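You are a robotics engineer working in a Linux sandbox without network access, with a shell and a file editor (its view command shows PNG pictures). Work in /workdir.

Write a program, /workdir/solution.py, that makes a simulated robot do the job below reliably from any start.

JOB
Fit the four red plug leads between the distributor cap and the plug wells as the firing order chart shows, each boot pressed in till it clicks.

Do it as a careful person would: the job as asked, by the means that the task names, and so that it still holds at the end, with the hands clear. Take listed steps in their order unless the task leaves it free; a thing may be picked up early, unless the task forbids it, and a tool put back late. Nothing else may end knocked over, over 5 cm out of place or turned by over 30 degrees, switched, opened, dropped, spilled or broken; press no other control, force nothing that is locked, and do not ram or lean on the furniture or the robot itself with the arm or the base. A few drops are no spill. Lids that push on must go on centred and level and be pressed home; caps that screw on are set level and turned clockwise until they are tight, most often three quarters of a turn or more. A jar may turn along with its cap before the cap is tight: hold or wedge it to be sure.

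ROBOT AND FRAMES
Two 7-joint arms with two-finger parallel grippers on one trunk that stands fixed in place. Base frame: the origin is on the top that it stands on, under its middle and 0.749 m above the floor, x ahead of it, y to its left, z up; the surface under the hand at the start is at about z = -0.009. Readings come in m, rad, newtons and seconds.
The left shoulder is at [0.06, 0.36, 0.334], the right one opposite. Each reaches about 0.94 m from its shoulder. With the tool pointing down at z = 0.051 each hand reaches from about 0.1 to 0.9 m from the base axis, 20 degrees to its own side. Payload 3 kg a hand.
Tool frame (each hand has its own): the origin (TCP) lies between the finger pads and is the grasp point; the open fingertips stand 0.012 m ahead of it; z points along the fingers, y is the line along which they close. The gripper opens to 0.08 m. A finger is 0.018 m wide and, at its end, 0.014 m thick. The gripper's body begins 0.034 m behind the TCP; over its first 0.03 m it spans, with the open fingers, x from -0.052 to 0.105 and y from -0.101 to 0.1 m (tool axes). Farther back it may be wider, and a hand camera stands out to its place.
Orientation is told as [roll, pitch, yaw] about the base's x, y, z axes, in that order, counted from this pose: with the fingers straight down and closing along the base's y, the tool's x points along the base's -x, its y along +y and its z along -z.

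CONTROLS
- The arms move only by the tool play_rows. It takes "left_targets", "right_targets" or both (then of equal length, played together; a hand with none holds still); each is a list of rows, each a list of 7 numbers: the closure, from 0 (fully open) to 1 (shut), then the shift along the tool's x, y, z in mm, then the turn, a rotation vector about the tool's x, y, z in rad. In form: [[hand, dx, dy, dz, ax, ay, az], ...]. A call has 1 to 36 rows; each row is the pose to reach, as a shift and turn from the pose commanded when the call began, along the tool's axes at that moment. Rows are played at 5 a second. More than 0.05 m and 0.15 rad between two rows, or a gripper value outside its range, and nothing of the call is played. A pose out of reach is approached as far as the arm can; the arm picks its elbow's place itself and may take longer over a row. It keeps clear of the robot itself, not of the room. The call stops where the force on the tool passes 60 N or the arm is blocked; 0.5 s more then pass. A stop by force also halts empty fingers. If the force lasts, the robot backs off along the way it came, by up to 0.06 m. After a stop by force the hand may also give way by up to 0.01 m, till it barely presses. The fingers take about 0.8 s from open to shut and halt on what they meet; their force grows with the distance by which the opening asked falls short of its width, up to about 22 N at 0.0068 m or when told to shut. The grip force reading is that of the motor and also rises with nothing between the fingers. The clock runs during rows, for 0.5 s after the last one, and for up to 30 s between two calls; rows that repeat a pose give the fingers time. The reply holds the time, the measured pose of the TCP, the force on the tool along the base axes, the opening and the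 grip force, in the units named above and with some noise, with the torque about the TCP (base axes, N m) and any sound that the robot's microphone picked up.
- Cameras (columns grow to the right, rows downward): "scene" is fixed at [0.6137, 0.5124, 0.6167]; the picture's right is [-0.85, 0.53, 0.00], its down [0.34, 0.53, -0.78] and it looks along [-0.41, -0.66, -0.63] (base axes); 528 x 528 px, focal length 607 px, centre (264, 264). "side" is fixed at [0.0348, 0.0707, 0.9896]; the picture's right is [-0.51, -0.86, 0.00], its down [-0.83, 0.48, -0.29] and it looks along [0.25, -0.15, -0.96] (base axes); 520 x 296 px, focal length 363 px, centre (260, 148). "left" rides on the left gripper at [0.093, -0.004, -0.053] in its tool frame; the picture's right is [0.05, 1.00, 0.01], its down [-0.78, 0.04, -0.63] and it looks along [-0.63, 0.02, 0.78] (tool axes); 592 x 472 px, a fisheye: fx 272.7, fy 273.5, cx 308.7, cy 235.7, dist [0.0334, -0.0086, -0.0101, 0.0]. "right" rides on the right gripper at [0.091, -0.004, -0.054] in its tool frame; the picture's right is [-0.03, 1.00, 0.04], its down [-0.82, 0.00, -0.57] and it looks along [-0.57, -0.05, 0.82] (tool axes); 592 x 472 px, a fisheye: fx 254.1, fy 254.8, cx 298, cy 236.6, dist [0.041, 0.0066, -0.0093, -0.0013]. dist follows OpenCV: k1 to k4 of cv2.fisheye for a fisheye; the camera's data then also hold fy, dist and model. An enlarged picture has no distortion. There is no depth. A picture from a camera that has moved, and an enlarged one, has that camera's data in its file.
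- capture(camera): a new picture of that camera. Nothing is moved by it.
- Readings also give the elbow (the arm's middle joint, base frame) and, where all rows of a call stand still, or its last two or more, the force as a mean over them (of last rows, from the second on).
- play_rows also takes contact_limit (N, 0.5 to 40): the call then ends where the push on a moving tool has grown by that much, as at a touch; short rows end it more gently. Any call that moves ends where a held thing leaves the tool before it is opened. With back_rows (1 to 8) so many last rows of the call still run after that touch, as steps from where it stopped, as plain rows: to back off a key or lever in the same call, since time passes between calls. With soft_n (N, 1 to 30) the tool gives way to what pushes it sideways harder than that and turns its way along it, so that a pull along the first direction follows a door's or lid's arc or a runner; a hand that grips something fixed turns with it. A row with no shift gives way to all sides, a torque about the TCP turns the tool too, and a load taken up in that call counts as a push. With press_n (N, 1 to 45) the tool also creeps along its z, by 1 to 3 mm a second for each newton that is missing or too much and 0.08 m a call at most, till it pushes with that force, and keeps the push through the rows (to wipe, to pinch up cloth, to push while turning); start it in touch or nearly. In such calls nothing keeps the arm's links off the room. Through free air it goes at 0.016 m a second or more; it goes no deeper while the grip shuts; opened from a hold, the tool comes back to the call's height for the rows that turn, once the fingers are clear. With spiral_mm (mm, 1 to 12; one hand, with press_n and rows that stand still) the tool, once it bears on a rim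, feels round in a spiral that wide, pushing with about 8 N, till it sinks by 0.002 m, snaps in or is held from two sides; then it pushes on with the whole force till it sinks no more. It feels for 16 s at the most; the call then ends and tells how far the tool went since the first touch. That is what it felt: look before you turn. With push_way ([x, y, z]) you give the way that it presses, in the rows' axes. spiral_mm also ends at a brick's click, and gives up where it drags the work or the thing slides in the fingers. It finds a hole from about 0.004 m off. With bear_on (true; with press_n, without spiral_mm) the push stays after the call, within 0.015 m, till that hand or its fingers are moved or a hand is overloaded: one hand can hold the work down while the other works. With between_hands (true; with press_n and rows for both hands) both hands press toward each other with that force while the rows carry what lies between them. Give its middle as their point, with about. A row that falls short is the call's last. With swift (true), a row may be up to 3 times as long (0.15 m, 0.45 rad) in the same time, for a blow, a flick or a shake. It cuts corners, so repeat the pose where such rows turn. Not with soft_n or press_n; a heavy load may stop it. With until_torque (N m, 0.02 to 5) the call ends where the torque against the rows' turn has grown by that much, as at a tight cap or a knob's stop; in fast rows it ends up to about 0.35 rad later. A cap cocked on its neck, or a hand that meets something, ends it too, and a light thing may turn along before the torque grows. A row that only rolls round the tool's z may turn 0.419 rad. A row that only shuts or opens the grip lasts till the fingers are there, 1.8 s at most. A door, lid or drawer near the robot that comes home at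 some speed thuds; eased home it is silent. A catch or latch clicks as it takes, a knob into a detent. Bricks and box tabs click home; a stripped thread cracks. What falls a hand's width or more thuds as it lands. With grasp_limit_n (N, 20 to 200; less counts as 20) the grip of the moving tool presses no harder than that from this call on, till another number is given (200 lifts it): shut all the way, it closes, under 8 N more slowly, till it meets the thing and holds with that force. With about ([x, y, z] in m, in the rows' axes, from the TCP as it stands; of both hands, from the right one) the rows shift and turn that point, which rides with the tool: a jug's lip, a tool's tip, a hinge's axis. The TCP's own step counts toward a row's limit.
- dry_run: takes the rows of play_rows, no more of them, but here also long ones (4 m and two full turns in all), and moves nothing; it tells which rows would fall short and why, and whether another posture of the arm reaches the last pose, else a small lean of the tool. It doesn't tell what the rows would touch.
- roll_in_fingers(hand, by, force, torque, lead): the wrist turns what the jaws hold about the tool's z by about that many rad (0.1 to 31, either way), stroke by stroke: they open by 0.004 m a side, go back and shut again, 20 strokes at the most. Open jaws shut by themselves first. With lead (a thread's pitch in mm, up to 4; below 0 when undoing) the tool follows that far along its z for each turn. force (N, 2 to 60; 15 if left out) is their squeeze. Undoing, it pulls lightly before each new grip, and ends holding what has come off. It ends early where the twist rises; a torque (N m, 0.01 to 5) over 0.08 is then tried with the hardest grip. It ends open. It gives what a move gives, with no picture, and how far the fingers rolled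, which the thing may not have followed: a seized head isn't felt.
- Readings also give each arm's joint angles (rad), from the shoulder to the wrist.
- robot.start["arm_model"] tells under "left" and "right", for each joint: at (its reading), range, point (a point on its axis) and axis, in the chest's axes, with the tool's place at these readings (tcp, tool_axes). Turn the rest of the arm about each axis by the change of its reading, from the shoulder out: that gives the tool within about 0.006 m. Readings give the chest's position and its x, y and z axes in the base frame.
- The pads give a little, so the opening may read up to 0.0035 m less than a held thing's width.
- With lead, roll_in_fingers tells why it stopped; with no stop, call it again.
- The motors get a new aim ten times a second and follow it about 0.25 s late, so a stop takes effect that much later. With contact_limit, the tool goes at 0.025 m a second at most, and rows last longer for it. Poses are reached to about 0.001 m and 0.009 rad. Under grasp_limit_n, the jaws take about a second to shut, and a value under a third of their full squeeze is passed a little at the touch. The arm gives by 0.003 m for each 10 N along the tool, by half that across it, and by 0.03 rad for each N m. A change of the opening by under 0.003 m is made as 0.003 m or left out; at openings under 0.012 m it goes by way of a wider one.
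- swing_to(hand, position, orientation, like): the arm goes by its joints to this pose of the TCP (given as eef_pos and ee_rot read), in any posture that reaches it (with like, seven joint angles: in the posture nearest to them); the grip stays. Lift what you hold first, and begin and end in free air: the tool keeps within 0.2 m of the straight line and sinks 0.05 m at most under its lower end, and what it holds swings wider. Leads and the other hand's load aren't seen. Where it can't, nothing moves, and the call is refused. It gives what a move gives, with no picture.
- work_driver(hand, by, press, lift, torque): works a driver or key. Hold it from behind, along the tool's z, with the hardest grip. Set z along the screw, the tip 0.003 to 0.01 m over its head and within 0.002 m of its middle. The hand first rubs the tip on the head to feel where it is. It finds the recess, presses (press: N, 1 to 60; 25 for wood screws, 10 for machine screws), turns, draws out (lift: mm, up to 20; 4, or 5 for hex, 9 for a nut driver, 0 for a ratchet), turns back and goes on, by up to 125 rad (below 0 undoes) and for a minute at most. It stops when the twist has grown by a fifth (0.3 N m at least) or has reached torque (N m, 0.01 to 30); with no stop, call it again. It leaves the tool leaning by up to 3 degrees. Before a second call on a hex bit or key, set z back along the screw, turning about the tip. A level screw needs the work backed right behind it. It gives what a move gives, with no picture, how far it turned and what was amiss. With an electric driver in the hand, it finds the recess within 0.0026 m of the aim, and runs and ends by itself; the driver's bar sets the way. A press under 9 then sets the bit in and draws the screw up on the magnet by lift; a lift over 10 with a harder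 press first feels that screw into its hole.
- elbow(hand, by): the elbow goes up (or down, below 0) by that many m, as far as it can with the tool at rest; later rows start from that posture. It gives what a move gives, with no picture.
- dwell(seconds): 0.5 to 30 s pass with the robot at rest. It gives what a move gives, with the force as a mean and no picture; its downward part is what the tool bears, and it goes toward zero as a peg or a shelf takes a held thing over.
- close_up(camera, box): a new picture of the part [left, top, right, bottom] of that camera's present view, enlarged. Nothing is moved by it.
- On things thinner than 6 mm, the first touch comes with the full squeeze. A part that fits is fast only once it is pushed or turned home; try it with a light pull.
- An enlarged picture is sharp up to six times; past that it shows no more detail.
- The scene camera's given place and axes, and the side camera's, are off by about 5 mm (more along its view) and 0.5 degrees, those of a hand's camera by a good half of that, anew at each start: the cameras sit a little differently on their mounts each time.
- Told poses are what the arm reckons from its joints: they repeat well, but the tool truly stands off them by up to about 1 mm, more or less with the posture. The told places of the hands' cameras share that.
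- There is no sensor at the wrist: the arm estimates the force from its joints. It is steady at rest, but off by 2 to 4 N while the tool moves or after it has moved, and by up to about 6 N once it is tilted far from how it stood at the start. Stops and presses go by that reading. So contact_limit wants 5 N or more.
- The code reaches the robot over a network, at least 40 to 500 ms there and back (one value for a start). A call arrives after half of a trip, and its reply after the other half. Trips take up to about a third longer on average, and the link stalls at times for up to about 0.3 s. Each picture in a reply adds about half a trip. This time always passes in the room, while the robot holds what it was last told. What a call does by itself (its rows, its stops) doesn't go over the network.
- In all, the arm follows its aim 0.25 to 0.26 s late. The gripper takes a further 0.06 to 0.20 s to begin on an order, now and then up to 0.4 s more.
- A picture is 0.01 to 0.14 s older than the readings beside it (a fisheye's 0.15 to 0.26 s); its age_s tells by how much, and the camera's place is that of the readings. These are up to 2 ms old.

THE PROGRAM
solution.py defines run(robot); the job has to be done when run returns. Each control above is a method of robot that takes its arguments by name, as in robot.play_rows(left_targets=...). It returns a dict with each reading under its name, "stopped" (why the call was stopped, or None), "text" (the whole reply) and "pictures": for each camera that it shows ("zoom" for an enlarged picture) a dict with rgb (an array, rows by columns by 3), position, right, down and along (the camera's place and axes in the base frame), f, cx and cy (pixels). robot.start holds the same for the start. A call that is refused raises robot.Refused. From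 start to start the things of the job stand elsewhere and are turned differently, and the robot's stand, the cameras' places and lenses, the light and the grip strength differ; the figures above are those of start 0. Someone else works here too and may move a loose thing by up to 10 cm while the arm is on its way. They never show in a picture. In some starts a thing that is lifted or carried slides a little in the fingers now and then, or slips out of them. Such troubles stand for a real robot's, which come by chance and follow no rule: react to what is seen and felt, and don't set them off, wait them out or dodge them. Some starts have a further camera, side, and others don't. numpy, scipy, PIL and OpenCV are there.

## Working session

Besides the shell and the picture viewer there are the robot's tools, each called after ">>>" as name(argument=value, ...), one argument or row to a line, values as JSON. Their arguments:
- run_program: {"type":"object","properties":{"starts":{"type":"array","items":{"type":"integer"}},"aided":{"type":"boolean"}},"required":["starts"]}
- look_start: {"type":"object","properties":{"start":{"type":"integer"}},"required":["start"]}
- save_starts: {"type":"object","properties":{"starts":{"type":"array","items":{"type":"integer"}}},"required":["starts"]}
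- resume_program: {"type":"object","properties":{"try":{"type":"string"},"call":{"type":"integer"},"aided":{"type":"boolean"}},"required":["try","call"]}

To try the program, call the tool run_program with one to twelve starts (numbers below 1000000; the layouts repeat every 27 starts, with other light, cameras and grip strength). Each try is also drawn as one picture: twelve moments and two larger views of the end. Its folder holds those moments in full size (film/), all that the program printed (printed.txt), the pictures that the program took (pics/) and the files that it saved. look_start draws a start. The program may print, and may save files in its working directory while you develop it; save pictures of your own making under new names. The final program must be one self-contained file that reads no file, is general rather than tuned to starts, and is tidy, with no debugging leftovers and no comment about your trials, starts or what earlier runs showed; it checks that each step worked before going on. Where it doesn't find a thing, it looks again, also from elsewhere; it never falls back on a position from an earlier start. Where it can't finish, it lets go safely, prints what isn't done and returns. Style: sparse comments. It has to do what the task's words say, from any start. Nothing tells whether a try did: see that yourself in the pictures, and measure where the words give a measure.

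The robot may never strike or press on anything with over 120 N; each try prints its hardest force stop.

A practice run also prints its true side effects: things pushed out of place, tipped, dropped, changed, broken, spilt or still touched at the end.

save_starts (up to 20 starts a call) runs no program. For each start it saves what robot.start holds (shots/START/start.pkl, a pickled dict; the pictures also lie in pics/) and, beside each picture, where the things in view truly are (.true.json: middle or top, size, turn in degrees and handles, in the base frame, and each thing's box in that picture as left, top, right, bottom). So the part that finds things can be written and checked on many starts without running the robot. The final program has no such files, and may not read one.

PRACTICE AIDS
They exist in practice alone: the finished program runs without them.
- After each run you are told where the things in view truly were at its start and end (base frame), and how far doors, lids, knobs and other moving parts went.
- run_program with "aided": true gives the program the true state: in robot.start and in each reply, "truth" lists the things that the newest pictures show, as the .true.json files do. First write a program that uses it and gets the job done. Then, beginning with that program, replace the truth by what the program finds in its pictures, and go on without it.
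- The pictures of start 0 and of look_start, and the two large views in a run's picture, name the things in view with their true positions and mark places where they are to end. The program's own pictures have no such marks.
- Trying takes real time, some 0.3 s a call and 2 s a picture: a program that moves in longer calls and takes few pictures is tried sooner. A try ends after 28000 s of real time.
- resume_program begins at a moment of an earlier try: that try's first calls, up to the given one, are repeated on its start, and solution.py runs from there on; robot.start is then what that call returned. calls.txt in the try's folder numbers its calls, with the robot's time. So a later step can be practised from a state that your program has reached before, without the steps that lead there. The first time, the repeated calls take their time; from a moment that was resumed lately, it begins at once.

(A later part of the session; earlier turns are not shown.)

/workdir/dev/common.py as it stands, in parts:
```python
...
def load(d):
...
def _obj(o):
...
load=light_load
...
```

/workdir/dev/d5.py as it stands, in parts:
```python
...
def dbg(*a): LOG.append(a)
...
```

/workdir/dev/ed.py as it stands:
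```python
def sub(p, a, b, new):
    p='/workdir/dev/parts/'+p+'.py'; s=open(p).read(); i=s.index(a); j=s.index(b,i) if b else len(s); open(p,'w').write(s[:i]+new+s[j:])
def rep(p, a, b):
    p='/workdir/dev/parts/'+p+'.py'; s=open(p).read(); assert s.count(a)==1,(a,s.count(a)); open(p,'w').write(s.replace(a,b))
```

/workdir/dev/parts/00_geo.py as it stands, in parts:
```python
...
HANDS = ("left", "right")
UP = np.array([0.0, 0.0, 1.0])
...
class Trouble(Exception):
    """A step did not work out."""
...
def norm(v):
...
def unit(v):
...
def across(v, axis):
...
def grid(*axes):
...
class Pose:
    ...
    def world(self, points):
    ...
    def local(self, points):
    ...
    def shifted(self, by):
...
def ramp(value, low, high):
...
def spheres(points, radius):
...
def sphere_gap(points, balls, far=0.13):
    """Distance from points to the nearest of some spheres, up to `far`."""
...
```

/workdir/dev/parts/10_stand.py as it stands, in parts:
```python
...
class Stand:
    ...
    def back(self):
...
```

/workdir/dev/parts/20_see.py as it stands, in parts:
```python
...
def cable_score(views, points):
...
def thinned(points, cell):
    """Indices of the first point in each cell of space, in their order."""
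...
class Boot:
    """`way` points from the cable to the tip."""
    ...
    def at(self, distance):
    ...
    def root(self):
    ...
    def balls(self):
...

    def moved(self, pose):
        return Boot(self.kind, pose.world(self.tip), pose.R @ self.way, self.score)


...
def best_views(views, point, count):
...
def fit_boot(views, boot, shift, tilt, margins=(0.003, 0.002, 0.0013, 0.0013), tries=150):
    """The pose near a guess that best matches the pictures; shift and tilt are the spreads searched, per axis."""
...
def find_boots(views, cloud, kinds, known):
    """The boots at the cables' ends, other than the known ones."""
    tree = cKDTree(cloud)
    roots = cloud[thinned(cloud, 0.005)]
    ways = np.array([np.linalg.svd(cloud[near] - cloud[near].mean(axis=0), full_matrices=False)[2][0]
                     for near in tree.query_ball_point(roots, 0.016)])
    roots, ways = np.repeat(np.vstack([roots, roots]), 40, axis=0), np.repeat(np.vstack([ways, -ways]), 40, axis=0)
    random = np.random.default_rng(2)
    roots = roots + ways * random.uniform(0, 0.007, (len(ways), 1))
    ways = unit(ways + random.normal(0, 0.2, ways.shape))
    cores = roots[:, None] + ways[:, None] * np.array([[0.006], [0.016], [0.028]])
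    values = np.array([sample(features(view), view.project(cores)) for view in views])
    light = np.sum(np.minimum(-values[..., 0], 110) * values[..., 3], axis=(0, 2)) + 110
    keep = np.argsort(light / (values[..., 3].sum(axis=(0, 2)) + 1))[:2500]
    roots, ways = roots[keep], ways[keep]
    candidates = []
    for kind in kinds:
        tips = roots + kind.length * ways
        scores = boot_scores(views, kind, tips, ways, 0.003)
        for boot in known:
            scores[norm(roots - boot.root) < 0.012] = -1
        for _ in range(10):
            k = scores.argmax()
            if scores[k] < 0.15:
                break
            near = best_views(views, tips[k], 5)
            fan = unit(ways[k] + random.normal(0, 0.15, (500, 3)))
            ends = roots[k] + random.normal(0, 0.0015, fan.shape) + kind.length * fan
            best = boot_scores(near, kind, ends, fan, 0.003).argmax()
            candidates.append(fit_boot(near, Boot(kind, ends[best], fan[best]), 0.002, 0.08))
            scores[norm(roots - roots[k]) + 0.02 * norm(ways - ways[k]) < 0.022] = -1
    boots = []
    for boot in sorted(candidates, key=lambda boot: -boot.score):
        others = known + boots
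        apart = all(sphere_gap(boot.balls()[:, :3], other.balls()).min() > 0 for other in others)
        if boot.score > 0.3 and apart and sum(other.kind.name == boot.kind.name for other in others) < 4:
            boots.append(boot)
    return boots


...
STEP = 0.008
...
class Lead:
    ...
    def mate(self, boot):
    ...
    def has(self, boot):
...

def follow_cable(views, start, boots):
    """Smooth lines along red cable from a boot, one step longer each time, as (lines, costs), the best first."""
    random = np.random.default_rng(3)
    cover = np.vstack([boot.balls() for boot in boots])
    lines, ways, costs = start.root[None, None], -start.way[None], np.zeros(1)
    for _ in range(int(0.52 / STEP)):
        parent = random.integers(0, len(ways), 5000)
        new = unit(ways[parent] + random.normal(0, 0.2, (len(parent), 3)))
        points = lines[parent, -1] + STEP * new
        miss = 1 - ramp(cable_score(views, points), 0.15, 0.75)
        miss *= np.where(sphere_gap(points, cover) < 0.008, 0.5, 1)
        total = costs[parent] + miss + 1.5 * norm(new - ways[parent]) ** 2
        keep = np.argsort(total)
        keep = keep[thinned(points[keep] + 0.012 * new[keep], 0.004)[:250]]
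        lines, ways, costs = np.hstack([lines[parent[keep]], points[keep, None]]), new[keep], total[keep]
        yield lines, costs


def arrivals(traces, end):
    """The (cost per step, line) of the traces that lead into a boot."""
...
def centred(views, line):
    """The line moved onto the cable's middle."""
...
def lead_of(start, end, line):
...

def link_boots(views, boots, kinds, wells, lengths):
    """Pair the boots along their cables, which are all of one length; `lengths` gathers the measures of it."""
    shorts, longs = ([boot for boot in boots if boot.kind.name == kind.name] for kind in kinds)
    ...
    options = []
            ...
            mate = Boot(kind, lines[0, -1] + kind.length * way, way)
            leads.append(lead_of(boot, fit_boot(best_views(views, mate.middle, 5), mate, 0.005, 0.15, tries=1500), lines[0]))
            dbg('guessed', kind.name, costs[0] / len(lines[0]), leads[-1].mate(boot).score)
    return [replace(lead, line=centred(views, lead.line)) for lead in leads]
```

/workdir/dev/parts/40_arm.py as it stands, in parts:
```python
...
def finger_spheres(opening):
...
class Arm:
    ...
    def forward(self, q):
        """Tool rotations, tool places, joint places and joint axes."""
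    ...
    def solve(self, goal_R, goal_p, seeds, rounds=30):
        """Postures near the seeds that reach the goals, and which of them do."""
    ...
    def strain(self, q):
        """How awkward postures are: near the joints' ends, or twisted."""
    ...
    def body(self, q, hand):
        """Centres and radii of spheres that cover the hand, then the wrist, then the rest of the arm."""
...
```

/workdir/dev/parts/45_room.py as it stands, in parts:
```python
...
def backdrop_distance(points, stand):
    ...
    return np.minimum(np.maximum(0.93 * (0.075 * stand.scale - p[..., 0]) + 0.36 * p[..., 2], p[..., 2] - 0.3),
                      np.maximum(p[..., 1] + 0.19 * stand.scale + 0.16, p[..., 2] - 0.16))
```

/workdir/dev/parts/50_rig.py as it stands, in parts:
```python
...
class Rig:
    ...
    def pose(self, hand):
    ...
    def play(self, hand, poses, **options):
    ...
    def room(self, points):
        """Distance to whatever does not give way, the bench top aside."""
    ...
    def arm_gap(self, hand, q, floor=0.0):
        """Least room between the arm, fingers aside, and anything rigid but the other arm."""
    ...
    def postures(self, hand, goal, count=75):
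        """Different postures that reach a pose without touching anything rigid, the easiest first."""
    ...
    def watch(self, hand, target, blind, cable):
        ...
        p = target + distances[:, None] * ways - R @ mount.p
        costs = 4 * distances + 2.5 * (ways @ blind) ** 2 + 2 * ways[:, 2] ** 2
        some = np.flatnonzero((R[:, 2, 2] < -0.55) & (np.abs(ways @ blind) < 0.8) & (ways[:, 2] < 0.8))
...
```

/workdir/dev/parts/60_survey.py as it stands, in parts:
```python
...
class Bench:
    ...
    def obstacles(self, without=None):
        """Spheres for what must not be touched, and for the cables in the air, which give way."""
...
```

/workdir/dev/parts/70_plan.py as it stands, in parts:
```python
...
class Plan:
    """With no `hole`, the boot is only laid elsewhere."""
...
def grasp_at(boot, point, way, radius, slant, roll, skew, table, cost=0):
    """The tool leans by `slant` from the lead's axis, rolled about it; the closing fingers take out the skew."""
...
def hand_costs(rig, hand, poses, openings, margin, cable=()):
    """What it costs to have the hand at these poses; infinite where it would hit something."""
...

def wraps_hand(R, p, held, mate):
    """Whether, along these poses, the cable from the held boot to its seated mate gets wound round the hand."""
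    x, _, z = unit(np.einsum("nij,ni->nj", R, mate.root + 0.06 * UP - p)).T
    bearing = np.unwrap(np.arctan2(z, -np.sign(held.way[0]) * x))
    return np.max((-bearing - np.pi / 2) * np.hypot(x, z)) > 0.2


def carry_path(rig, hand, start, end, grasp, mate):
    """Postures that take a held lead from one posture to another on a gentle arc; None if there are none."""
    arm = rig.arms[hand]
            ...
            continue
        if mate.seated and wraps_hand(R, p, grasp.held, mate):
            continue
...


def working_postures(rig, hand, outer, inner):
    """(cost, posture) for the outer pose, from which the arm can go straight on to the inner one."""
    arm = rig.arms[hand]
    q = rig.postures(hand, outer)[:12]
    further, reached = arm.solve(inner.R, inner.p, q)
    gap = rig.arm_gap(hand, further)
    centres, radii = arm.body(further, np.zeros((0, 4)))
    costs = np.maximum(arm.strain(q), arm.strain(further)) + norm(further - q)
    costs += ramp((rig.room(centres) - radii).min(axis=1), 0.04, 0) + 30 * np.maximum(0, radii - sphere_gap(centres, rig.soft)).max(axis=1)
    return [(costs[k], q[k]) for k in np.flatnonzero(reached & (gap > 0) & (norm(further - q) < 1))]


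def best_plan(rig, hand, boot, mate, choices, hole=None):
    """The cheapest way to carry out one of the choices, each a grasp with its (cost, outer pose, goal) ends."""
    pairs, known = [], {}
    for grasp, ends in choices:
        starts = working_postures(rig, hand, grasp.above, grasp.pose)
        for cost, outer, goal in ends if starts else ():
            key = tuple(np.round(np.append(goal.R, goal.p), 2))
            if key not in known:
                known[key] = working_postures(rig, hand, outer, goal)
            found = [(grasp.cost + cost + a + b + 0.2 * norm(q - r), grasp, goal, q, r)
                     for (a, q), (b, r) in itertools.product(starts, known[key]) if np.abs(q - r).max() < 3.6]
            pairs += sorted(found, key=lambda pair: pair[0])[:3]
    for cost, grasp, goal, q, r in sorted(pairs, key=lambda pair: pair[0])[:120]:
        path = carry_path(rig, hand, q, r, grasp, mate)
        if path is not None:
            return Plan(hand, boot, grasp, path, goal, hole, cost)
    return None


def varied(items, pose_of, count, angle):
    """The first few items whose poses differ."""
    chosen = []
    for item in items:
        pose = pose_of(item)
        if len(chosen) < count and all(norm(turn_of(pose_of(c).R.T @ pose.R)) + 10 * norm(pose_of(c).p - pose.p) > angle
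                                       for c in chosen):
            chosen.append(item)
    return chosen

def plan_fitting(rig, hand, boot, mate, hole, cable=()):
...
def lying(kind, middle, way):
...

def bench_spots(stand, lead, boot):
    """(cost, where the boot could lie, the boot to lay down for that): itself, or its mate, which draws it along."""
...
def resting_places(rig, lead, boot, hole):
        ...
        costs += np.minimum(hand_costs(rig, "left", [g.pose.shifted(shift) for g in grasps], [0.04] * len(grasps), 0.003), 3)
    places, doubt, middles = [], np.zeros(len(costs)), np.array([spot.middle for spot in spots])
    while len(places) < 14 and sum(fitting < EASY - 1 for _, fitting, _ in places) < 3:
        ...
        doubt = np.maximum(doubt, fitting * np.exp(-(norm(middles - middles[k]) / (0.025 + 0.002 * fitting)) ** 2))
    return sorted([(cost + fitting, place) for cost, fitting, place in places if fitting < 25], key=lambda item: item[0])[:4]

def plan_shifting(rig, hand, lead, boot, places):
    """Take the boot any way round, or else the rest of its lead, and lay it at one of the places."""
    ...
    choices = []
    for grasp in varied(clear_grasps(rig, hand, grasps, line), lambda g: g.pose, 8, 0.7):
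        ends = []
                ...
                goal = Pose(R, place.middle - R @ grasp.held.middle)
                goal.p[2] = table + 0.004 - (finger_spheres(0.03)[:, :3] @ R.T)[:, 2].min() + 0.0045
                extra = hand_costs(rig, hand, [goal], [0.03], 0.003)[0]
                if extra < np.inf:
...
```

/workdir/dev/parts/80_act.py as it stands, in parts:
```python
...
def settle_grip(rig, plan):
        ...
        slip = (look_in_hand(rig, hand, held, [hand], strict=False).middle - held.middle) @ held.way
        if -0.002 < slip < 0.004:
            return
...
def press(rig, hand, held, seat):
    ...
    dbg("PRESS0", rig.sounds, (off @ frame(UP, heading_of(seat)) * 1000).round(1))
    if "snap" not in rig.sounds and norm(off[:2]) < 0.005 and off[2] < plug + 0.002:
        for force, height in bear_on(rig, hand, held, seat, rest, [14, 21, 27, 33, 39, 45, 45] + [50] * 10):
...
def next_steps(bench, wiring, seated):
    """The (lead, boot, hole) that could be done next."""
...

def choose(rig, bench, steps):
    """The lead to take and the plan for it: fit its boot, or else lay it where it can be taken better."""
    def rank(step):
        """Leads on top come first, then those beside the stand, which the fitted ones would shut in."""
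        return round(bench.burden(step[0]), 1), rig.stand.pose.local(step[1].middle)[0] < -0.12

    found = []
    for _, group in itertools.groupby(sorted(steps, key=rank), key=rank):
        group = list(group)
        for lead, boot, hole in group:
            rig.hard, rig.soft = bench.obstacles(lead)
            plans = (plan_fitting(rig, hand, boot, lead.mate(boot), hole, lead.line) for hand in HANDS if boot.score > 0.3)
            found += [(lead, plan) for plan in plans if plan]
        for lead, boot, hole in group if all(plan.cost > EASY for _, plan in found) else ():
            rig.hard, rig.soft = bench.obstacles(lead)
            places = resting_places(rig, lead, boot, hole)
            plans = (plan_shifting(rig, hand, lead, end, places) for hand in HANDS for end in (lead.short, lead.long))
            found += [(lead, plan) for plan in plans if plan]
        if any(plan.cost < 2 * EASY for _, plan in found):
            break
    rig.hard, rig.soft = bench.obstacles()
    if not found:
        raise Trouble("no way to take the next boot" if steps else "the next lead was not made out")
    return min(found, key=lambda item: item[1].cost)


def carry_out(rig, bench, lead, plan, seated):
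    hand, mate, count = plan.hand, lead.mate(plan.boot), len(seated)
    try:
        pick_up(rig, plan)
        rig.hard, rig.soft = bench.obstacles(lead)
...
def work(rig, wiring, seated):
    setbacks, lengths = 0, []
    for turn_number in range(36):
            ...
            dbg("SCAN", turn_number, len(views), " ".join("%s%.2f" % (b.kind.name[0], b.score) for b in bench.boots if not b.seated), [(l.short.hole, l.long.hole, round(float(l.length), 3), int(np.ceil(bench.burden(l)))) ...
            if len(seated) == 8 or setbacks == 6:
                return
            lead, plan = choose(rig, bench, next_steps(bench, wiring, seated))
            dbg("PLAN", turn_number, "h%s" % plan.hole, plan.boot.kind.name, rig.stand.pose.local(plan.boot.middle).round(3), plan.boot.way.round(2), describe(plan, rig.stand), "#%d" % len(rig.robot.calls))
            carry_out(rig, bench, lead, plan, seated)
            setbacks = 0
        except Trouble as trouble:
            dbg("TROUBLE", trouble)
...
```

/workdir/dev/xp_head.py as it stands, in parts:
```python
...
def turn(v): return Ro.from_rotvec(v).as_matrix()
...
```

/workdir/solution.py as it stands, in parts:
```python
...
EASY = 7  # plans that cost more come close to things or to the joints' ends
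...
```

```bash
cd /workdir; cat > /tmp/p.py <<'E'
exec(open('dev/ed.py').read())
rep('20_see','''    roots = cloud[thinned(cloud, 0.005)]
''','''    roots = cloud[thinned(cloud, 0.005)]
    roots = roots[sphere_gap(roots, spheres([boot.root for boot in known], 0.012)) > 0]
''')
rep('20_see','''        for boot in known:
            scores[norm(roots - boot.root) < 0.012] = -1
''','')
rep('20_see','''        apart = all(sphere_gap(boot.balls()[:, :3], other.balls()).min() > 0 for other in others)
        if boot.score > 0.3 and apart and''','''        if boot.score > 0.3 and boot.clear_of(others) and''')
rep('20_see','''    def moved(self, pose):''','''    def clear_of(self, others):
        return all(sphere_gap(self.balls()[:, :3], other.balls()).min() > 0 for other in others)

    def moved(self, pose):''')
rep('20_see','''            leads.append(lead_of(boot, fit_boot(best_views(views, mate.middle, 5), mate, 0.005, 0.15, tries=1500), lines[0]))
            dbg('guessed', kind.name, costs[0] / len(lines[0]), leads[-1].mate(boot).score)
''','''            mate = fit_boot(best_views(views, mate.middle, 5), mate, 0.005, 0.15, tries=1500)
            if mate.clear_of([end for lead in leads for end in (lead.short, lead.long)]):
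                leads.append(lead_of(boot, mate, lines[0]))
            dbg('guessed', kind.name, costs[0] / len(lines[0]), mate.score)
''')
E
python3 /tmp/p.py; cat dev/d5.py; sed -n '/^def spheres/,/^def [a-r]/p' dev/parts/00_geo.py; python3 dev/d5.py 020_start26:17,19,20,21
```

```text
exec(open('/workdir/dev/common.py').read())
W=[(3,5,2),(4,6,3),(1,4,0),(2,7,1)]; ims=[]; LOG=[]
def dbg(*a): LOG.append(a)
for a in sys.argv[1:]:
    d,n=a.split(':')
    for n in n.split(','):
        o=scan_of('runs/'+d,int(n)); t=time.time(); LOG.clear()
        B=study(o['views'],o['stand'],o['seated'],W,[.393]*8)
        c=np.array(LOG[0][1])
        print(d,n,' '.join('%s%s(%.3f,%.1f)'%(l.short.hole,l.long.hole,l.length,B.burden(l)) for l in B.leads).replace('None','-'),np.sort(c,axis=1)[:,:2].tolist(),[(x[1],round(x[2],2),round(x[3],2)) for x in LOG[1:]],'%.0fs'%(time.time()-t))
        o.update(boots=B.boots,leads=B.leads,cloud=B.cloud); ims.append(cv2.resize(topview(o)[40:],None,fx=.62,fy=.62,interpolation=cv2.INTER_AREA))
save('v',ims,min(4,len(ims)))
def spheres(points, radius):
    points = np.asarray(points, float).reshape(-1, 3)
    return np.column_stack([points, np.full(len(points), radius)])


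def sphere_gap(points, balls, far=0.13):
    """Distance from points to the nearest of some spheres, up to `far`."""
    distance, index = cKDTree(balls[:, :3]).query(points, k=3, distance_upper_bound=far)
    return np.minimum(distance - np.append(balls[:, 3], 0)[index], far).min(axis=-1)
020_start26 17 52(0.390,0.7) 63(0.392,0.0) 40(0.392,0.0) --(0.393,0.0) [[0.08, 0.55], [0.09, 0.55], [0.11, 0.55], [0.55, 0.55]] [('long', np.float64(0.09), np.float32(0.4)), ('short', np.float64(0.06), np.float32(0.15))] 7s
020_start26 19 52(0.390,0.8) 63(0.394,0.0) 40(0.397,0.0) --(0.391,0.0) [[0.13, 0.55], [0.16, 0.55], [0.14, 0.55], [0.55, 0.55]] [('long', np.float64(0.13), np.float32(0.3)), ('short', np.float64(0.09), np.float32(0.23))] 6s
020_start26 20 52(0.391,0.0) 63(0.356,0.0) 40(0.395,1.2) 7-(0.399,0.0) [[0.09, 0.55], [0.5, 0.55], [0.11, 0.55], [0.14, 0.55]] [] 6s
020_start26 21 52(0.391,0.7) 63(0.361,0.0) 40(0.395,0.0) --(0.391,0.0) [[0.11, 0.55], [0.41, 0.55], [0.11, 0.55], [0.55, 0.55]] [('long', np.float64(0.12), np.float32(0.31)), ('short', np.float64(0.07), np.float32(0.23))] 6s
```

```bash
cd /workdir; cat > /tmp/p.py <<'E'
exec(open('dev/ed.py').read())
rep('20_see','def follow_cable(views, start, boots):','def follow_cable(views, start, boots, leads):')
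rep('20_see','''    lines, ways, costs = start.root[None, None]''','''    taken = spheres([point for lead in leads for point in np.linspace(lead.line[:-1], lead.line[1:], 3, axis=1)], 0.004)
    lines, ways, costs = start.root[None, None]''')
rep('20_see','''        miss = 1 - ramp(cable_score(views, points), 0.15, 0.75)
''','''        miss = np.maximum(ramp(cable_score(views, points), 0.75, 0.15), 0.6 * (sphere_gap(points, taken) < 0))
''')
sub('20_see','def link_boots',None,'''def pair_up(traces, wells, lengths):
    """The leads that the traces make of their boots; all are of one length, and `lengths` gathers the measures of it."""
    shorts, longs = ([boot for boot in traces if boot.kind.name == name] for name in ("short", "long"))
    taken, options = [wells[short.hole] for short in shorts if short.seated], []
    for short in shorts:
        fitted = [long for long in longs if short.seated and long.hole == wells[short.hole]]
        found = [(cost, lead_of(start, end, line)) for long in fitted or longs if fitted or long.hole not in taken
                 for start, end in ((short, long), (long, short)) for cost, line in arrivals(traces[start], end)]
        lengths += [lead.length for cost, lead in sorted(found, key=lambda option: option[0])[:1] if cost < 0.4]
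        options += found
    costs, best = np.full((len(shorts), len(longs)), 0.55), {}
    for cost, lead in options if lengths else ():
        cost += 0.1 * ((lead.length - np.median(lengths)) / 0.025) ** 2
        pair = shorts.index(lead.short), longs.index(lead.long)
        if cost < costs[pair]:
            costs[pair], best[pair] = cost, lead
    dbg('links', costs.round(2).tolist())
    return [best[pair] for pair in zip(*linear_sum_assignment(costs)) if pair in best]


def link_boots(views, boots, kinds, wells, lengths):
    """Pair the boots along their cables; where a boot's mate is hidden, it lies where the cable ends."""
    def single(boot):
        return not any(lead.has(boot) for lead in leads)

    leads, filled = [], [boot.hole for boot in boots if boot.seated]
    for _ in range(2):
        traces = {boot: list(follow_cable(views, boot, boots, leads)) for boot in boots if single(boot)}
        leads += pair_up(traces, wells, lengths)
    waiting = [boot for boot in traces if boot.hole in wells and wells[boot.hole] not in filled]
    for boot in [boot for boot in traces if not boot.seated] + waiting if lengths else ():
        lines, costs = traces[boot][:round(np.median(lengths) / STEP)][-1]
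        if len(leads) < 4 and costs[0] < 0.4 * len(lines[0]) and single(boot):
            kind, way = kinds[boot.kind.name == "short"], unit(lines[0, -1] - lines[0, -4])
            guess = Boot(kind, lines[0, -1] + kind.length * way, way)
            mates = [mate for mate in waiting if kind.name == "short" and norm(mate.root - guess.root) < 0.07]
            mates.append(fit_boot(best_views(views, guess.middle, 5), guess, 0.005, 0.15, tries=1500))
            if mates[0].clear_of([end for lead in leads for end in (lead.short, lead.long)]):
                leads.append(lead_of(boot, mates[0], lines[0]))
            dbg('guessed', kind.name, costs[0] / len(lines[0]), mates[0].score)
    return [replace(lead, line=centred(views, lead.line)) for lead in leads]
''')
E
python3 /tmp/p.py; sed -i 's/,np.sort(c,axis=1)\[:,:2\].tolist(),\[(x\[1\],round(x\[2\],2),round(x\[3\],2)) for x in LOG\[1:\]\]/,np.min(c,axis=1).tolist(),[x[1:] for x in LOG[1:] if len(x[1])]/' dev/d5.py; python3 dev/d5.py 020_start26:17,18,19,20,21 020_start0:0,3,7
```

```text
020_start26 17 52(0.390,0.7) 63(0.392,0.0) 40(0.392,0.0) 7-(0.398,0.0) [0.08, 0.09, 0.11, 0.55] [([[0.16]],)] 9s
020_start26 18 52(0.391,0.7) 63(0.395,0.0) 40(0.394,1.1) 7-(0.392,0.0) [0.08, 0.09, 0.14, 0.12] [] 7s
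020_start26 19 52(0.390,0.7) 63(0.394,0.0) 40(0.397,0.0) 7-(0.395,0.0) [0.13, 0.16, 0.14, 0.55] [([[0.24]],)] 8s
020_start26 20 52(0.391,0.0) 63(0.356,0.0) 40(0.395,1.2) 7-(0.399,0.0) [0.09, 0.5, 0.11, 0.14] [] 8s
020_start26 21 52(0.391,0.7) 63(0.361,1.1) 40(0.395,1.2) 7-(0.397,0.0) [0.11, 0.41, 0.11, 0.55] [([[0.17]],)] 9s
020_start0 0 --(0.390,0.0) --(0.390,1.0) --(0.391,0.9) --(0.391,0.0) [0.02, 0.21, 0.15, 0.02] [] 7s
020_start0 3 5-(0.394,0.8) --(0.394,0.7) --(0.391,2.0) --(0.391,1.6) [0.11, 0.12, 0.05, 0.06] [] 8s
020_start0 7 52(0.394,0.0) 6-(0.393,0.0) --(0.390,0.0) --(0.391,0.0) [0.03, 0.07, 0.02, 0.02] [] 7s
```

```bash
cd /workdir; grep -h -B1 "^PRESS0" runs/01[4-9]*/dbg.txt runs/02*/dbg.txt | grep -v "^--" | paste - - | sed 's/.*first touch: //' | python3 -c "
import sys,re,numpy as np
n=0
for l in sys.stdin:
    v=[float(x) for x in re.findall(r'\[([^]]*)\]',l)[-1].split()]; n+=1
    if np.hypot(*v[:2])>3.2: print(l.strip()[:230])
print(n)"
```

```text
[-0.0058, -0.0028, -0.0074] stopped in row 11 (left hand): it sank and bears again, or is held from two sides; the commanded pose is now the measured one	PRESS0  [-6.  -3.4 28.2]
[-0.0039, -0.0006, -0.0104] stopped in row 11 (right hand): it sank and bears again, or is held from two sides; the commanded pose is now the measured one	PRESS0  [-3.3  1.8  2.9]
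[-0.0038, -0.0004, -0.0094] stopped in row 11 (right hand): it sank and bears again, or is held from two sides; the commanded pose is now the measured one	PRESS0  [-2.8  2.1  4.5]
[0.0031, 0.0036, -0.0027]	PRESS0  [1.  4.1 7.6]
[-0.0038, 0.0005, -0.0113] stopped in row 11 (left hand): it sank and bears again, or is held from two sides; the commanded pose is now the measured one	PRESS0  [-4.  -0.4 22.6]
[0.0007, 0.0059, -0.0095] stopped in row 11 (right hand): it sank and bears again, or is held from two sides; the commanded pose is now the measured one	PRESS0  [6.3 0.6 5.8]
[-0.0005, 0.0045, -0.0094] stopped in row 11 (right hand): it sank and bears again, or is held from two sides; the commanded pose is now the measured one	PRESS0  [4.9 1.4 5.6]
[0.0007, 0.0057, -0.0084] stopped in row 11 (right hand): it sank and bears again, or is held from two sides; the commanded pose is now the measured one	PRESS0  [5.8 1.  6.7]
[-0.0023, -0.0034, -0.0132] heard: snap stopped in row 11 (right hand): it sank and bears again, or is held from two sides; the commanded pose is now the measured one	PRESS0 heard: snap [-3.8  1.  -0.7]
[-0.0049, 0.0009, -0.0087] stopped in row 11 (right hand): it sank and bears again, or is held from two sides; the commanded pose is now the measured one	PRESS0  [-4.8  2.8 23. ]
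[-0.0054, 0.0002, -0.0116] stopped in row 11 (right hand): it sank and bears again, or is held from two sides; the commanded pose is now the measured one	PRESS0  [-4.4  2.3 19.9]
110
```

```bash
cd /workdir; cat > /tmp/p.py <<'E'
exec(open('dev/ed.py').read())
sub('70_plan','def wraps_hand','def carry_path','''def wraps_hand(R, p, held, mate):
    """Whether, along these poses, the cable from the held boot to its mate gets wound round the hand."""
    x, y, z = unit(np.einsum("nij,ni->nj", R, mate.root + 0.06 * UP - p)).T
    x *= -np.sign(held.way[0])
    roll, pitch = np.unwrap(np.arctan2([y, z], x))
    return np.abs(roll).max() > 3.1 or (mate.seated and np.max((-pitch - np.pi / 2) * np.hypot(x, z)) > 0.2)


''')
rep('70_plan','if mate.seated and wraps_hand(R, p, grasp.held, mate):','if wraps_hand(R, p, grasp.held, mate):')
sub('70_plan','def working_postures','def varied','''def working_postures(rig, hand, outer, inner):
    """(cost, posture) for the outer pose, from which the arm can go straight on to the inner one, with some play."""
    arm = rig.arms[hand]
    q = rig.postures(hand, outer)[:12]
    further, reached = arm.solve(inner.R, inner.p, q)
    centres, radii = arm.body(further, np.zeros((0, 4)))
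    costs = np.maximum(arm.strain(q), arm.strain(further)) + norm(further - q)
    costs += 1.5 * ramp((rig.room(centres) - radii).min(axis=1), 0.04, 0)
    costs += 30 * np.maximum(0, radii - sphere_gap(centres, rig.soft)).max(axis=1)
    for lean in (-0.1, 0.1):
        leaning, able = arm.solve(inner.R @ turn([0, lean, 0]), inner.p, further, 10)
        costs += 1.5 * ~(able & (norm(leaning - further) < 0.5) & (rig.arm_gap(hand, leaning, -1) > -0.003))
    usable = reached & (rig.arm_gap(hand, further) > 0) & (norm(further - q) < 1)
    return list(zip(costs[usable], q[usable]))


def best_plan(rig, hand, boot, mate, choices, hole=None):
    """The cheapest way to carry out one of the choices, each a grasp with its (cost, outer pose, goal) ends."""
    pairs, known = [], {}
    for grasp, ends in choices:
        if len({pair[1] for pair in pairs}) == (8 if hole is None else 15):
            break
        starts = ends and working_postures(rig, hand, grasp.above, grasp.pose)
        for cost, outer, goal in ends if starts else ():
            key = tuple(np.round(np.append(goal.R, goal.p), 2))
            if key not in known:
                known[key] = working_postures(rig, hand, outer, goal)
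            found = [(grasp.cost + cost + a + b + 0.2 * norm(q - r), grasp, goal, q, r)
                     for (a, q), (b, r) in itertools.product(starts, known[key]) if np.abs(q - r).max() < 3.6]
            found = (pair for pair in sorted(found, key=lambda pair: pair[0])[:30]
                     if not wraps_hand(*rig.arms[hand].forward(np.linspace(*pair[3:], 12))[:2], grasp.held, mate))
            pairs += itertools.islice(found, 3)
    for cost, grasp, goal, q, r in sorted(pairs, key=lambda pair: pair[0])[:120]:
        path = carry_path(rig, hand, q, r, grasp, mate)
        if path is not None:
            return Plan(hand, boot, grasp, path, goal, hole, cost)
    return None


''')
sub('70_plan','def bench_spots','    places, doubt, middles','''def bench_spots(rig, lead, boot):
    """(cost, where the boot could lie, the boot to lay down for that): itself, or its mate, which draws it along."""
    stand, mate = rig.stand, lead.mate(boot)
    outward = stand.pose.R[:, 1] * (1 if boot is lead.short else -1)
    for place in grid(np.arange(-0.26, -0.07, 0.02), np.arange(-0.3, 0.42, 0.03), [boot.kind.radius]).reshape(-1, 3):
        middle = stand.pose.world(place)
        span = across(middle - mate.root, UP)
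        stretch = norm(span) / lead.length
        if mate.seated:
            spot = laid = lying(boot.kind, middle, unit(span))
            cost = 12 * abs(stretch - 0.85) if stretch < 0.9 else np.inf
        elif span @ unit(boot.middle - mate.root) > 0.9 * lead.length:
            spot = laid = lying(boot.kind, middle, unit(unit(span) + across(boot.way, UP)))
            cost = 10 * abs(stretch - np.clip(stretch, 1.07, 1.25))
        else:
            way = unit(1.12 * lead.length * outward + (place[0] + rig.random.uniform(0.13, 0.26)) * stand.back)
            spot, laid = lying(boot.kind, middle, way), lying(mate.kind, middle - 1.13 * lead.length * way, -way)
            cost = 2.5 + 20 * ramp(rig.room(laid.at([-0.02, 0.01])).min(), 0.03, 0.01)
        if cost < 20 and norm(middle - boot.middle) > 0.03:
            yield cost + 4 * norm(middle - boot.middle) - spot.way @ outward, spot, laid


def resting_places(rig, lead, boot, hole):
    """A few (cost, boot as laid down) after which the boot can be taken and fitted."""
    costs, spots, laid = zip(*bench_spots(rig, lead, boot))
    grasps = [grasp_at(b, b.middle, b.way, b.kind.radius, 1.0, 0, 0, rig.stand.table) for b in spots]
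    costs = costs + rig.random.uniform(0, 0.5, len(costs))
    for shift in np.array([[0, 0, 0], [0.015, 0, 0], [-0.015, 0, 0], [0, 0.02, 0], [0, -0.02, 0]]):
        poses = [grasp.pose.shifted(shift) for grasp in grasps]
        costs += np.minimum(hand_costs(rig, "left", poses, [0.04] * len(poses), 0.003), 3)
''')
rep('70_plan','''    return sorted([(cost + fitting, place) for cost, fitting, place in places if fitting < 25], key=lambda item: item[0])[:4]''',
'''    return [(cost + fitting, place) for cost, fitting, place in places if fitting < 25]''')
rep('70_plan','lambda g: g.pose, 8, 0.7):','lambda g: g.pose, 40, 0.7):')
rep('70_plan','''                goal.p[2] = table + 0.004 - (finger_spheres(0.03)[:, :3] @ R.T)[:, 2].min() + 0.0045
''','''                lowest = table + 0.0085 - (finger_spheres(0.03)[:, :3] @ R.T)[:, 2].min()
                goal.p[2] = max(lowest, grasp.pose.p[2] - 0.04) if mate.seated else lowest
''')
rep('45_room','np.maximum(p[..., 1] + 0.19 * stand.scale + 0.16, p[..., 2] - 0.16))','np.maximum(p[..., 1] + 0.44, p[..., 2] - 0.16))')
rep('80_act','if -0.002 < slip < 0.004:','if -0.002 < slip < 0.006:')
rep('80_act','norm(off[:2]) < 0.005 and','norm(off[:2]) < 0.0075 and')
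rep('50_rig','costs = 4 * distances + 2.5 * (ways @ blind) ** 2 + 2 * ways[:, 2] ** 2',
 'costs = 4 * distances + 4 * (1 - np.abs(ways @ np.cross(blind, UP))) ** 2 + ways[:, 2] ** 2')
sub('80_act','def choose','def carry_out','''def choose(rig, bench, steps):
    """The lead to take and the plan for it: fit its boot, or else lay it where it can be taken better.

    Leads on top come first, and of them those beside the stand, which the fitted ones would shut in.
    """
    def burden(step):
        return round(bench.burden(step[0]), 1)

    found = []
    for _, group in itertools.groupby(sorted(steps, key=burden), key=burden):
        group = list(group)
        for lead, boot, hole in group:
            rig.hard, rig.soft = bench.obstacles(lead)
            urgency = 4 * (rig.stand.pose.local(boot.middle)[0] > -0.12) * (len(group) > 1)
            plans = (plan_fitting(rig, hand, boot, lead.mate(boot), hole, lead.line) for hand in HANDS if boot.score > 0.3)
            found += [(plan.cost - urgency, lead, plan) for plan in plans if plan]
        for lead, boot, hole in group if all(cost > EASY for cost, _, _ in found) else ():
            rig.hard, rig.soft = bench.obstacles(lead)
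            places = resting_places(rig, lead, boot, hole)
            plans = (plan_shifting(rig, hand, lead, end, places) for hand in HANDS for end in (lead.short, lead.long))
            found += [(plan.cost, lead, plan) for plan in plans if plan]
        if any(cost < 2 * EASY for cost, _, _ in found):
            break
    rig.hard, rig.soft = bench.obstacles()
    if not found:
        raise Trouble("no way to take the next boot" if steps else "the next lead was not made out")
    return min(found, key=lambda item: item[0])[1:]


''')
rep('80_act','''            if len(seated) == 8 or setbacks == 6:''','''            del views
            if len(seated) == 8 or setbacks == 6:''')
E
python3 /tmp/p.py; grep -n "back" dev/parts/10_stand.py | head; python3 dev/c14.py 020_start26:8 020_start10:8 020_start26:16 020_start26:7  2>&1 | cut -c1-150 | grep -v "^  plan" | head -70
```

```text
31:    def back(self):
57:            back = np.append(short * np.sign(short[0]), 0)
58:            pose, scale = Pose(frame(UP, back), np.append(corners.mean(axis=0), -0.007)), norm(long) / PLATE_LENGTH
===== 020_start26:8
   place [-0.22 -0.06  0.01] long 0.0 10.7
   place [-0.22 -0.15  0.01] long 0.1 6.0
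   place [-0.26  0.03  0.01] long 0.6 9.8
   place [-0.18 -0.18  0.01] long 0.8 12.5
   place [-0.08  0.36  0.01] long 3.6 4.8
   place [-0.22 -0.    0.01] long 1.2 9.5
   place [-0.22 -0.12  0.01] long 1.1 6.1
   place [-0.22  0.06  0.01] long 2.0 8.3
   place [-0.1   0.27  0.01] long 5.0 6.0
  shift left 2700 [3, 3, 3, 3, 3, 3, 3, 3, 3, 3, 3, 3, 3, 3, 3, 3, 3, 3, 3, 3, 3, 3, 3, 3, 3, 3, 3, 3, 3, 3, 3, 3, 3, 3, 3, 3, 3, 3, 3, 3]
  shift right 2700 [3, 3, 3, 3, 3, 3, 3, 3, 3, 3, 3, 3, 3, 3, 3, 3, 3, 3, 3, 3, 3, 3, 3, 3, 3, 3, 3, 3, 3, 3, 3, 3, 3, 3, 3, 3, 3, 3, 3, 3]
None l c18.1 g4.3 sl57 ro0 sk10 az-126 [-0.178  0.134  0.185] [-0.107  0.018  0.145]
54.1s
===== 020_start10:8
   place [-0.2    0.27   0.008] short 0.0 25.0
   place [-0.08   0.27   0.008] short 0.4 25.0
   place [-0.26   0.39   0.008] short 2.3 25.0
   place [-0.12   0.39   0.008] short 2.7 24.6
   place [-0.14   0.09   0.008] long 7.8 13.8
   place [-0.14   0.21   0.008] short 1.9 25.0
   place [-0.16   0.33   0.008] short 1.1 25.0
   place [-0.24   0.33   0.008] short 0.5 25.0
   place [-0.14   0.27   0.008] short 0.5 25.0
   place [-0.08   0.33   0.008] short 1.4 23.7
   place [-0.18   0.39   0.008] short 2.8 25.0
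   place [-0.26   0.12   0.008] long 18.0 25.0
   place [-0.2    0.33   0.008] short 0.6 25.0
   place [-0.16   0.24   0.008] short 0.1 25.0
  shift left 765 [3, 3, 3, 3, 3, 3, 0, 0, 2, 2, 1, 1, 2, 2, 1, 1, 1, 0, 0, 0, 1, 1, 1, 1, 1, 0, 1, 0, 1, 1, 1, 1, 1, 1]
  shift left 765 [0, 0, 0, 0, 1, 0, 0, 0, 0, 1, 1, 0, 0, 1, 1, 0, 1, 1, 1, 1, 1, 2, 2, 0, 1, 1, 1, 2, 0, 0, 2, 0, 0]
  shift right 765 [3, 3, 3, 3, 3, 3, 0, 0, 2, 2, 1, 1, 2, 2, 1, 1, 1, 0, 0, 0, 1, 1, 1, 1, 1, 1, 0, 1, 1, 0, 1, 1, 1, 1]
  shift right 765 [0, 0, 0, 0, 1, 0, 0, 0, 0, 1, 1, 0, 0, 1, 1, 0, 1, 1, 1, 1, 1, 2, 2, 0, 1, 1, 1, 2, 0, 0, 2, 0, 0]
None r c26.3 g3.1 sl83 ro0 sk-5 az-101 [-0.24  -0.106  0.013] [-0.21  -0.248  0.017]
22.1s
===== 020_start26:16
   place [-0.14 -0.24  0.01] long 0.0 6.2
   place [-0.22 -0.18  0.01] long 0.5 6.2
   place [-0.18 -0.21  0.01] long 0.1 5.7
   place [-0.2  -0.12  0.01] long 2.3 5.9
   place [-0.24 -0.06  0.01] long 3.0 5.4
  shift left 2700 [3, 3, 3, 3, 3, 3, 3, 3, 3, 3, 3, 3, 3, 3, 3, 3, 3, 3, 3, 3, 3, 3, 3, 3, 3, 3, 3, 3, 3, 3, 3, 3, 3, 3, 3, 3, 3, 3, 3, 3]
  shift right 2700 [3, 3, 3, 3, 3, 3, 3, 3, 3, 3, 3, 3, 3, 3, 3, 3, 3, 3, 3, 3, 3, 3, 3, 3, 3, 3, 3, 3, 3, 3, 3, 3, 3, 3, 3, 3, 3, 3, 3, 3]
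None r c8.5 g0.0 sl90 ro0 sk0 az-8 [-0.126 -0.201  0.034] [-0.14  -0.24   0.017]
20.4s
===== 020_start26:7
4 r c5.7 g2.7 sl64 ro3 sk28 az57 [-0.12   0.192  0.016] [-0.026  0.12   0.096]
1.1s
```

View /workdir/dev/v.png

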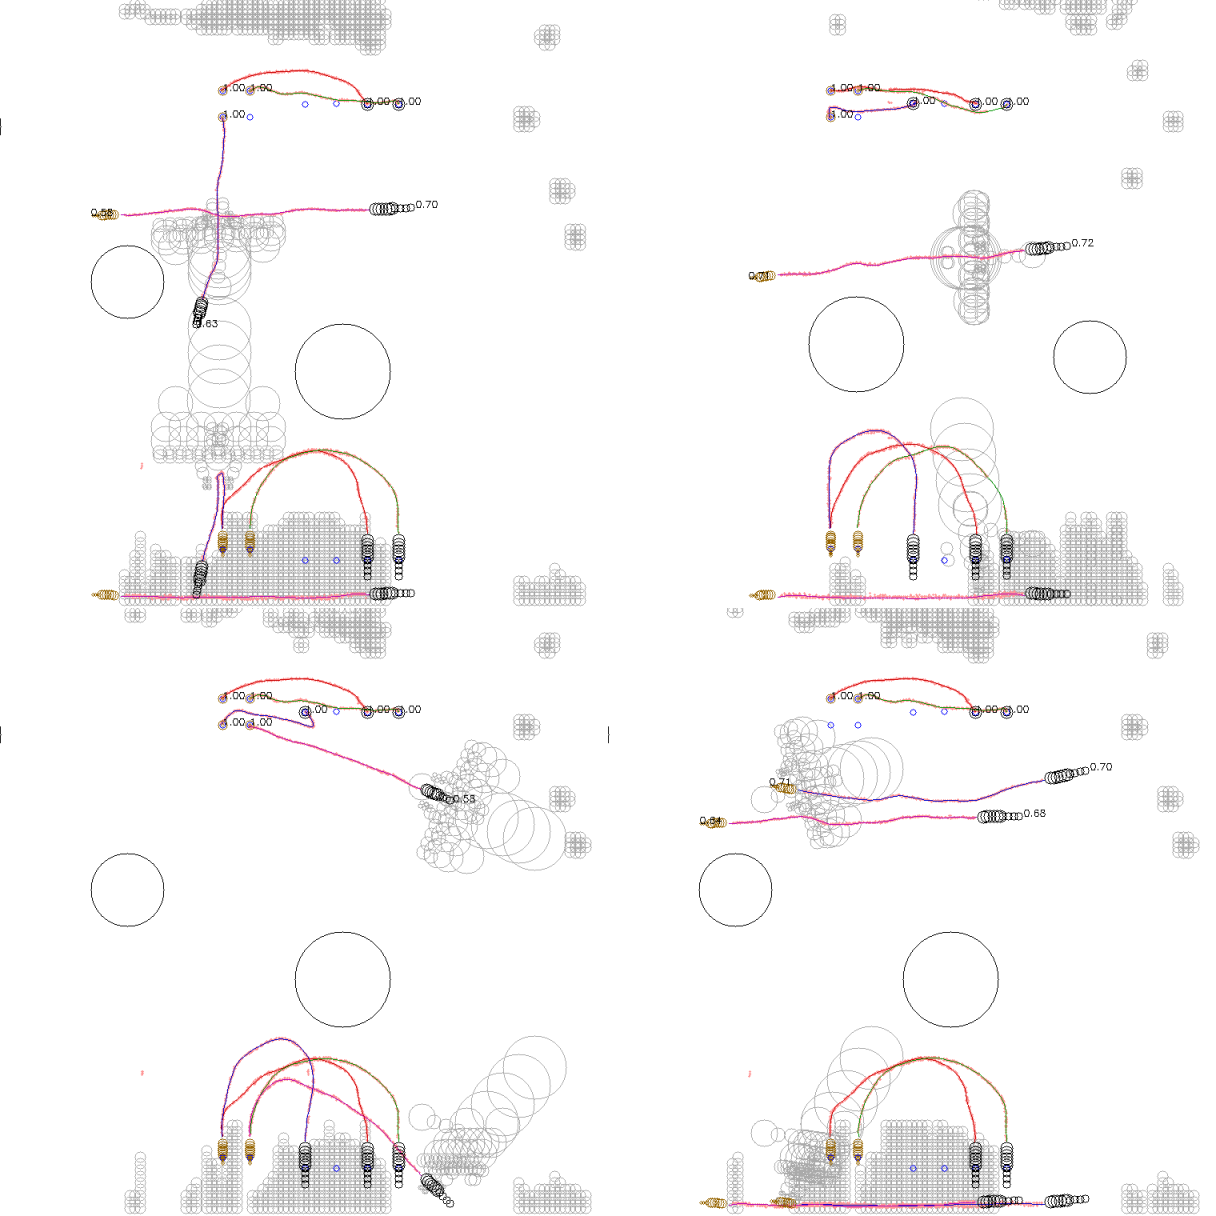

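```bash
cd /workdir; cat > dev/e3.py <<'E'
exec(open('/workdir/dev/common.py').read())
import json
done=set()
for d in sorted(glob.glob('runs/0[12]*'),key=lambda d:int(d.split('start')[1])%27):
    s=int(d.split('start')[1])%27
    if s in done or not os.path.exists(d+'/scan00.bin'): continue
    done.add(s)
    o=pickle.loads(zlib.decompress(open(d+'/scan00.bin','rb').read())); S=_obj(o['stand']); T={}
    for f in glob.glob('/workdir/shots/%d/pics/*.true.json'%s):
        for t in json.load(open(f))['things']: T[(t['name'],tuple(t['centre']))]=t
    out=[]
    for t in T.values():
        if 'lead' in t['name'] or 'chart' in t['name']: continue
        l=S.pose.local(np.array(t['centre'])); out.append('%s(%d,%d%s)'%(t['name'][:3],l[0]*100,l[1]*100,',y%d'%((t['yaw']-np.degrees(np.arctan2(S.back[1],S.back[0]))+90)%180-90) if 'cam' in t['name'] else ''))
    print(s,S.pose.p[:2].round(2),round(np.degrees(np.arctan2(S.back[1],S.back[0]))),' '.join(out))
E
python3 dev/e3.py
```

```text
0 [ 0.4  -0.14] -9 shi(7,-38) shi(-3,-41) shi(-10,-36)
1 [0.43 0.06] 2 shi(0,-35) shi(5,-40) shi(-6,-37)
2 [ 0.39 -0.02] 13 shi(6,-38) cam(-2,-49,y0) shi(-3,-40)
3 [0.39 0.01] 15 shi(3,-35) shi(-1,-38) cam(-3,-49,y0) shi(-8,-38)
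4 [0.4  0.02] 2 shi(0,-34) shi(6,-41) shi(-9,-36)
5 [ 0.42 -0.  ] 14 shi(-7,-35) shi(7,-41) shi(-4,-41)
6 [ 0.43 -0.01] 13 cam(-2,-49,y0) shi(6,-33) shi(-2,-41)
7 [0.38 0.  ] 0 shi(4,-35) shi(-1,-37) shi(-8,-35)
8 [0.43 0.05] 7 shi(6,-33) shi(1,-41) shi(-9,-39)
9 [0.43 0.02] 5 shi(7,-35) shi(3,-39) cam(-3,-49,y0)
10 [0.42 0.23] -6 shi(4,-35)
11 [ 0.39 -0.06] -7 shi(7,-41) cam(-2,-49,y0) shi(-7,-41)
12 [ 0.44 -0.02] -6 shi(2,-35) shi(-5,-35) shi(-10,-41)
13 [ 0.43 -0.02] 11 shi(-2,-35) shi(-11,-38) shi(-15,-34)
14 [ 0.42 -0.01] 7 shi(-2,-37) shi(7,-38) cam(-2,-49,y0)
15 [ 0.4  -0.04] -2 shi(4,-35) shi(1,-40) cam(-2,-49,y0)
16 [ 0.42 -0.08] -9 shi(5,-36) cam(-2,-49,y0) shi(-3,-42)
17 [0.39 0.02] 12 shi(5,-36) cam(-3,-49,y0) shi(-6,-39)
18 [ 0.42 -0.05] 9 shi(6,-34) cam(-3,-49,y0) shi(-6,-34)
19 [0.43 0.06] 0 shi(7,-38) shi(-2,-40) cam(-3,-49,y0)
20 [ 0.42 -0.  ] -3 shi(4,-40) shi(-2,-36)
21 [0.44 0.16] -5 shi(6,-34)
22 [0.33 0.04] 30 shi(-7,-36) shi(-1,-36) cam(-3,-49,y0)
23 [ 0.4  -0.01] 5 shi(4,-37) shi(-1,-37) shi(-7,-34)
24 [0.4  0.08] 13 shi(9,-40) shi(0,-39) cam(-2,-49,y0)
25 [ 0.39 -0.03] -3 shi(6,-35) shi(-5,-34) cam(-3,-49,y0)
26 [ 0.38 -0.09] 32 shi(-13,-40) shi(-20,-42) shi(-2,-34)
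```

```bash
cd /workdir; cat > /tmp/p.py <<'E'
exec(open('dev/ed.py').read())
rep('70_plan','ramp(rig.room(laid.at([-0.02, 0.01])).min(), 0.03, 0.01)','ramp(rig.room(laid.at([0, 0.03])).min(), 0.02, 0.005)')
rep('45_room','p[..., 1] + 0.44,','p[..., 1] + 0.455,')
rep('80_act','def choose(rig, bench, steps):','def choose(rig, bench, steps, shifts):')
rep('80_act','if all(cost > EASY for cost, _, _ in found) else ():','if all(cost > EASY + 3 * shifts for cost, _, _ in found) else ():')
rep('80_act','found += [(plan.cost, lead, plan) for plan in plans if plan]','found += [(plan.cost + 1 + 3 * shifts, lead, plan) for plan in plans if plan]')
rep('80_act','if any(cost < 2 * EASY for cost','if any(cost < 2 * EASY + 1 for cost')
rep('80_act','setbacks, lengths = 0, []','setbacks, shifts, lengths = 0, 0, []')
rep('80_act','next_steps(bench, wiring, seated))','next_steps(bench, wiring, seated), shifts)')
rep('80_act','            setbacks = 0\n','            setbacks, shifts = 0, (shifts + 1) * (plan.hole is None)\n')
E
python3 /tmp/p.py; python3 dev/c14.py 020_start10:8 020_start10:2 020_start1:0 020_start1:9 020_start20:9 020_start0:6 017_start26:4 2>&1 | cut -c1-110 | grep -v "^  plan" | head -70
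```

```text
===== 020_start10:8
Traceback (most recent call last):
  File "/workdir/dev/c14.py", line 9, in <module>
    lead,plan=choose(rig,B,next_steps(B,W,o['seated'])); print(plan.hole,describe(plan,rig.stand),rig.stand.po
              ~~~~~~^^^^^^^^^^^^^^^^^^^^^^^^^^^^^^^^^^^
TypeError: choose() missing 1 required positional argument: 'shifts'
```

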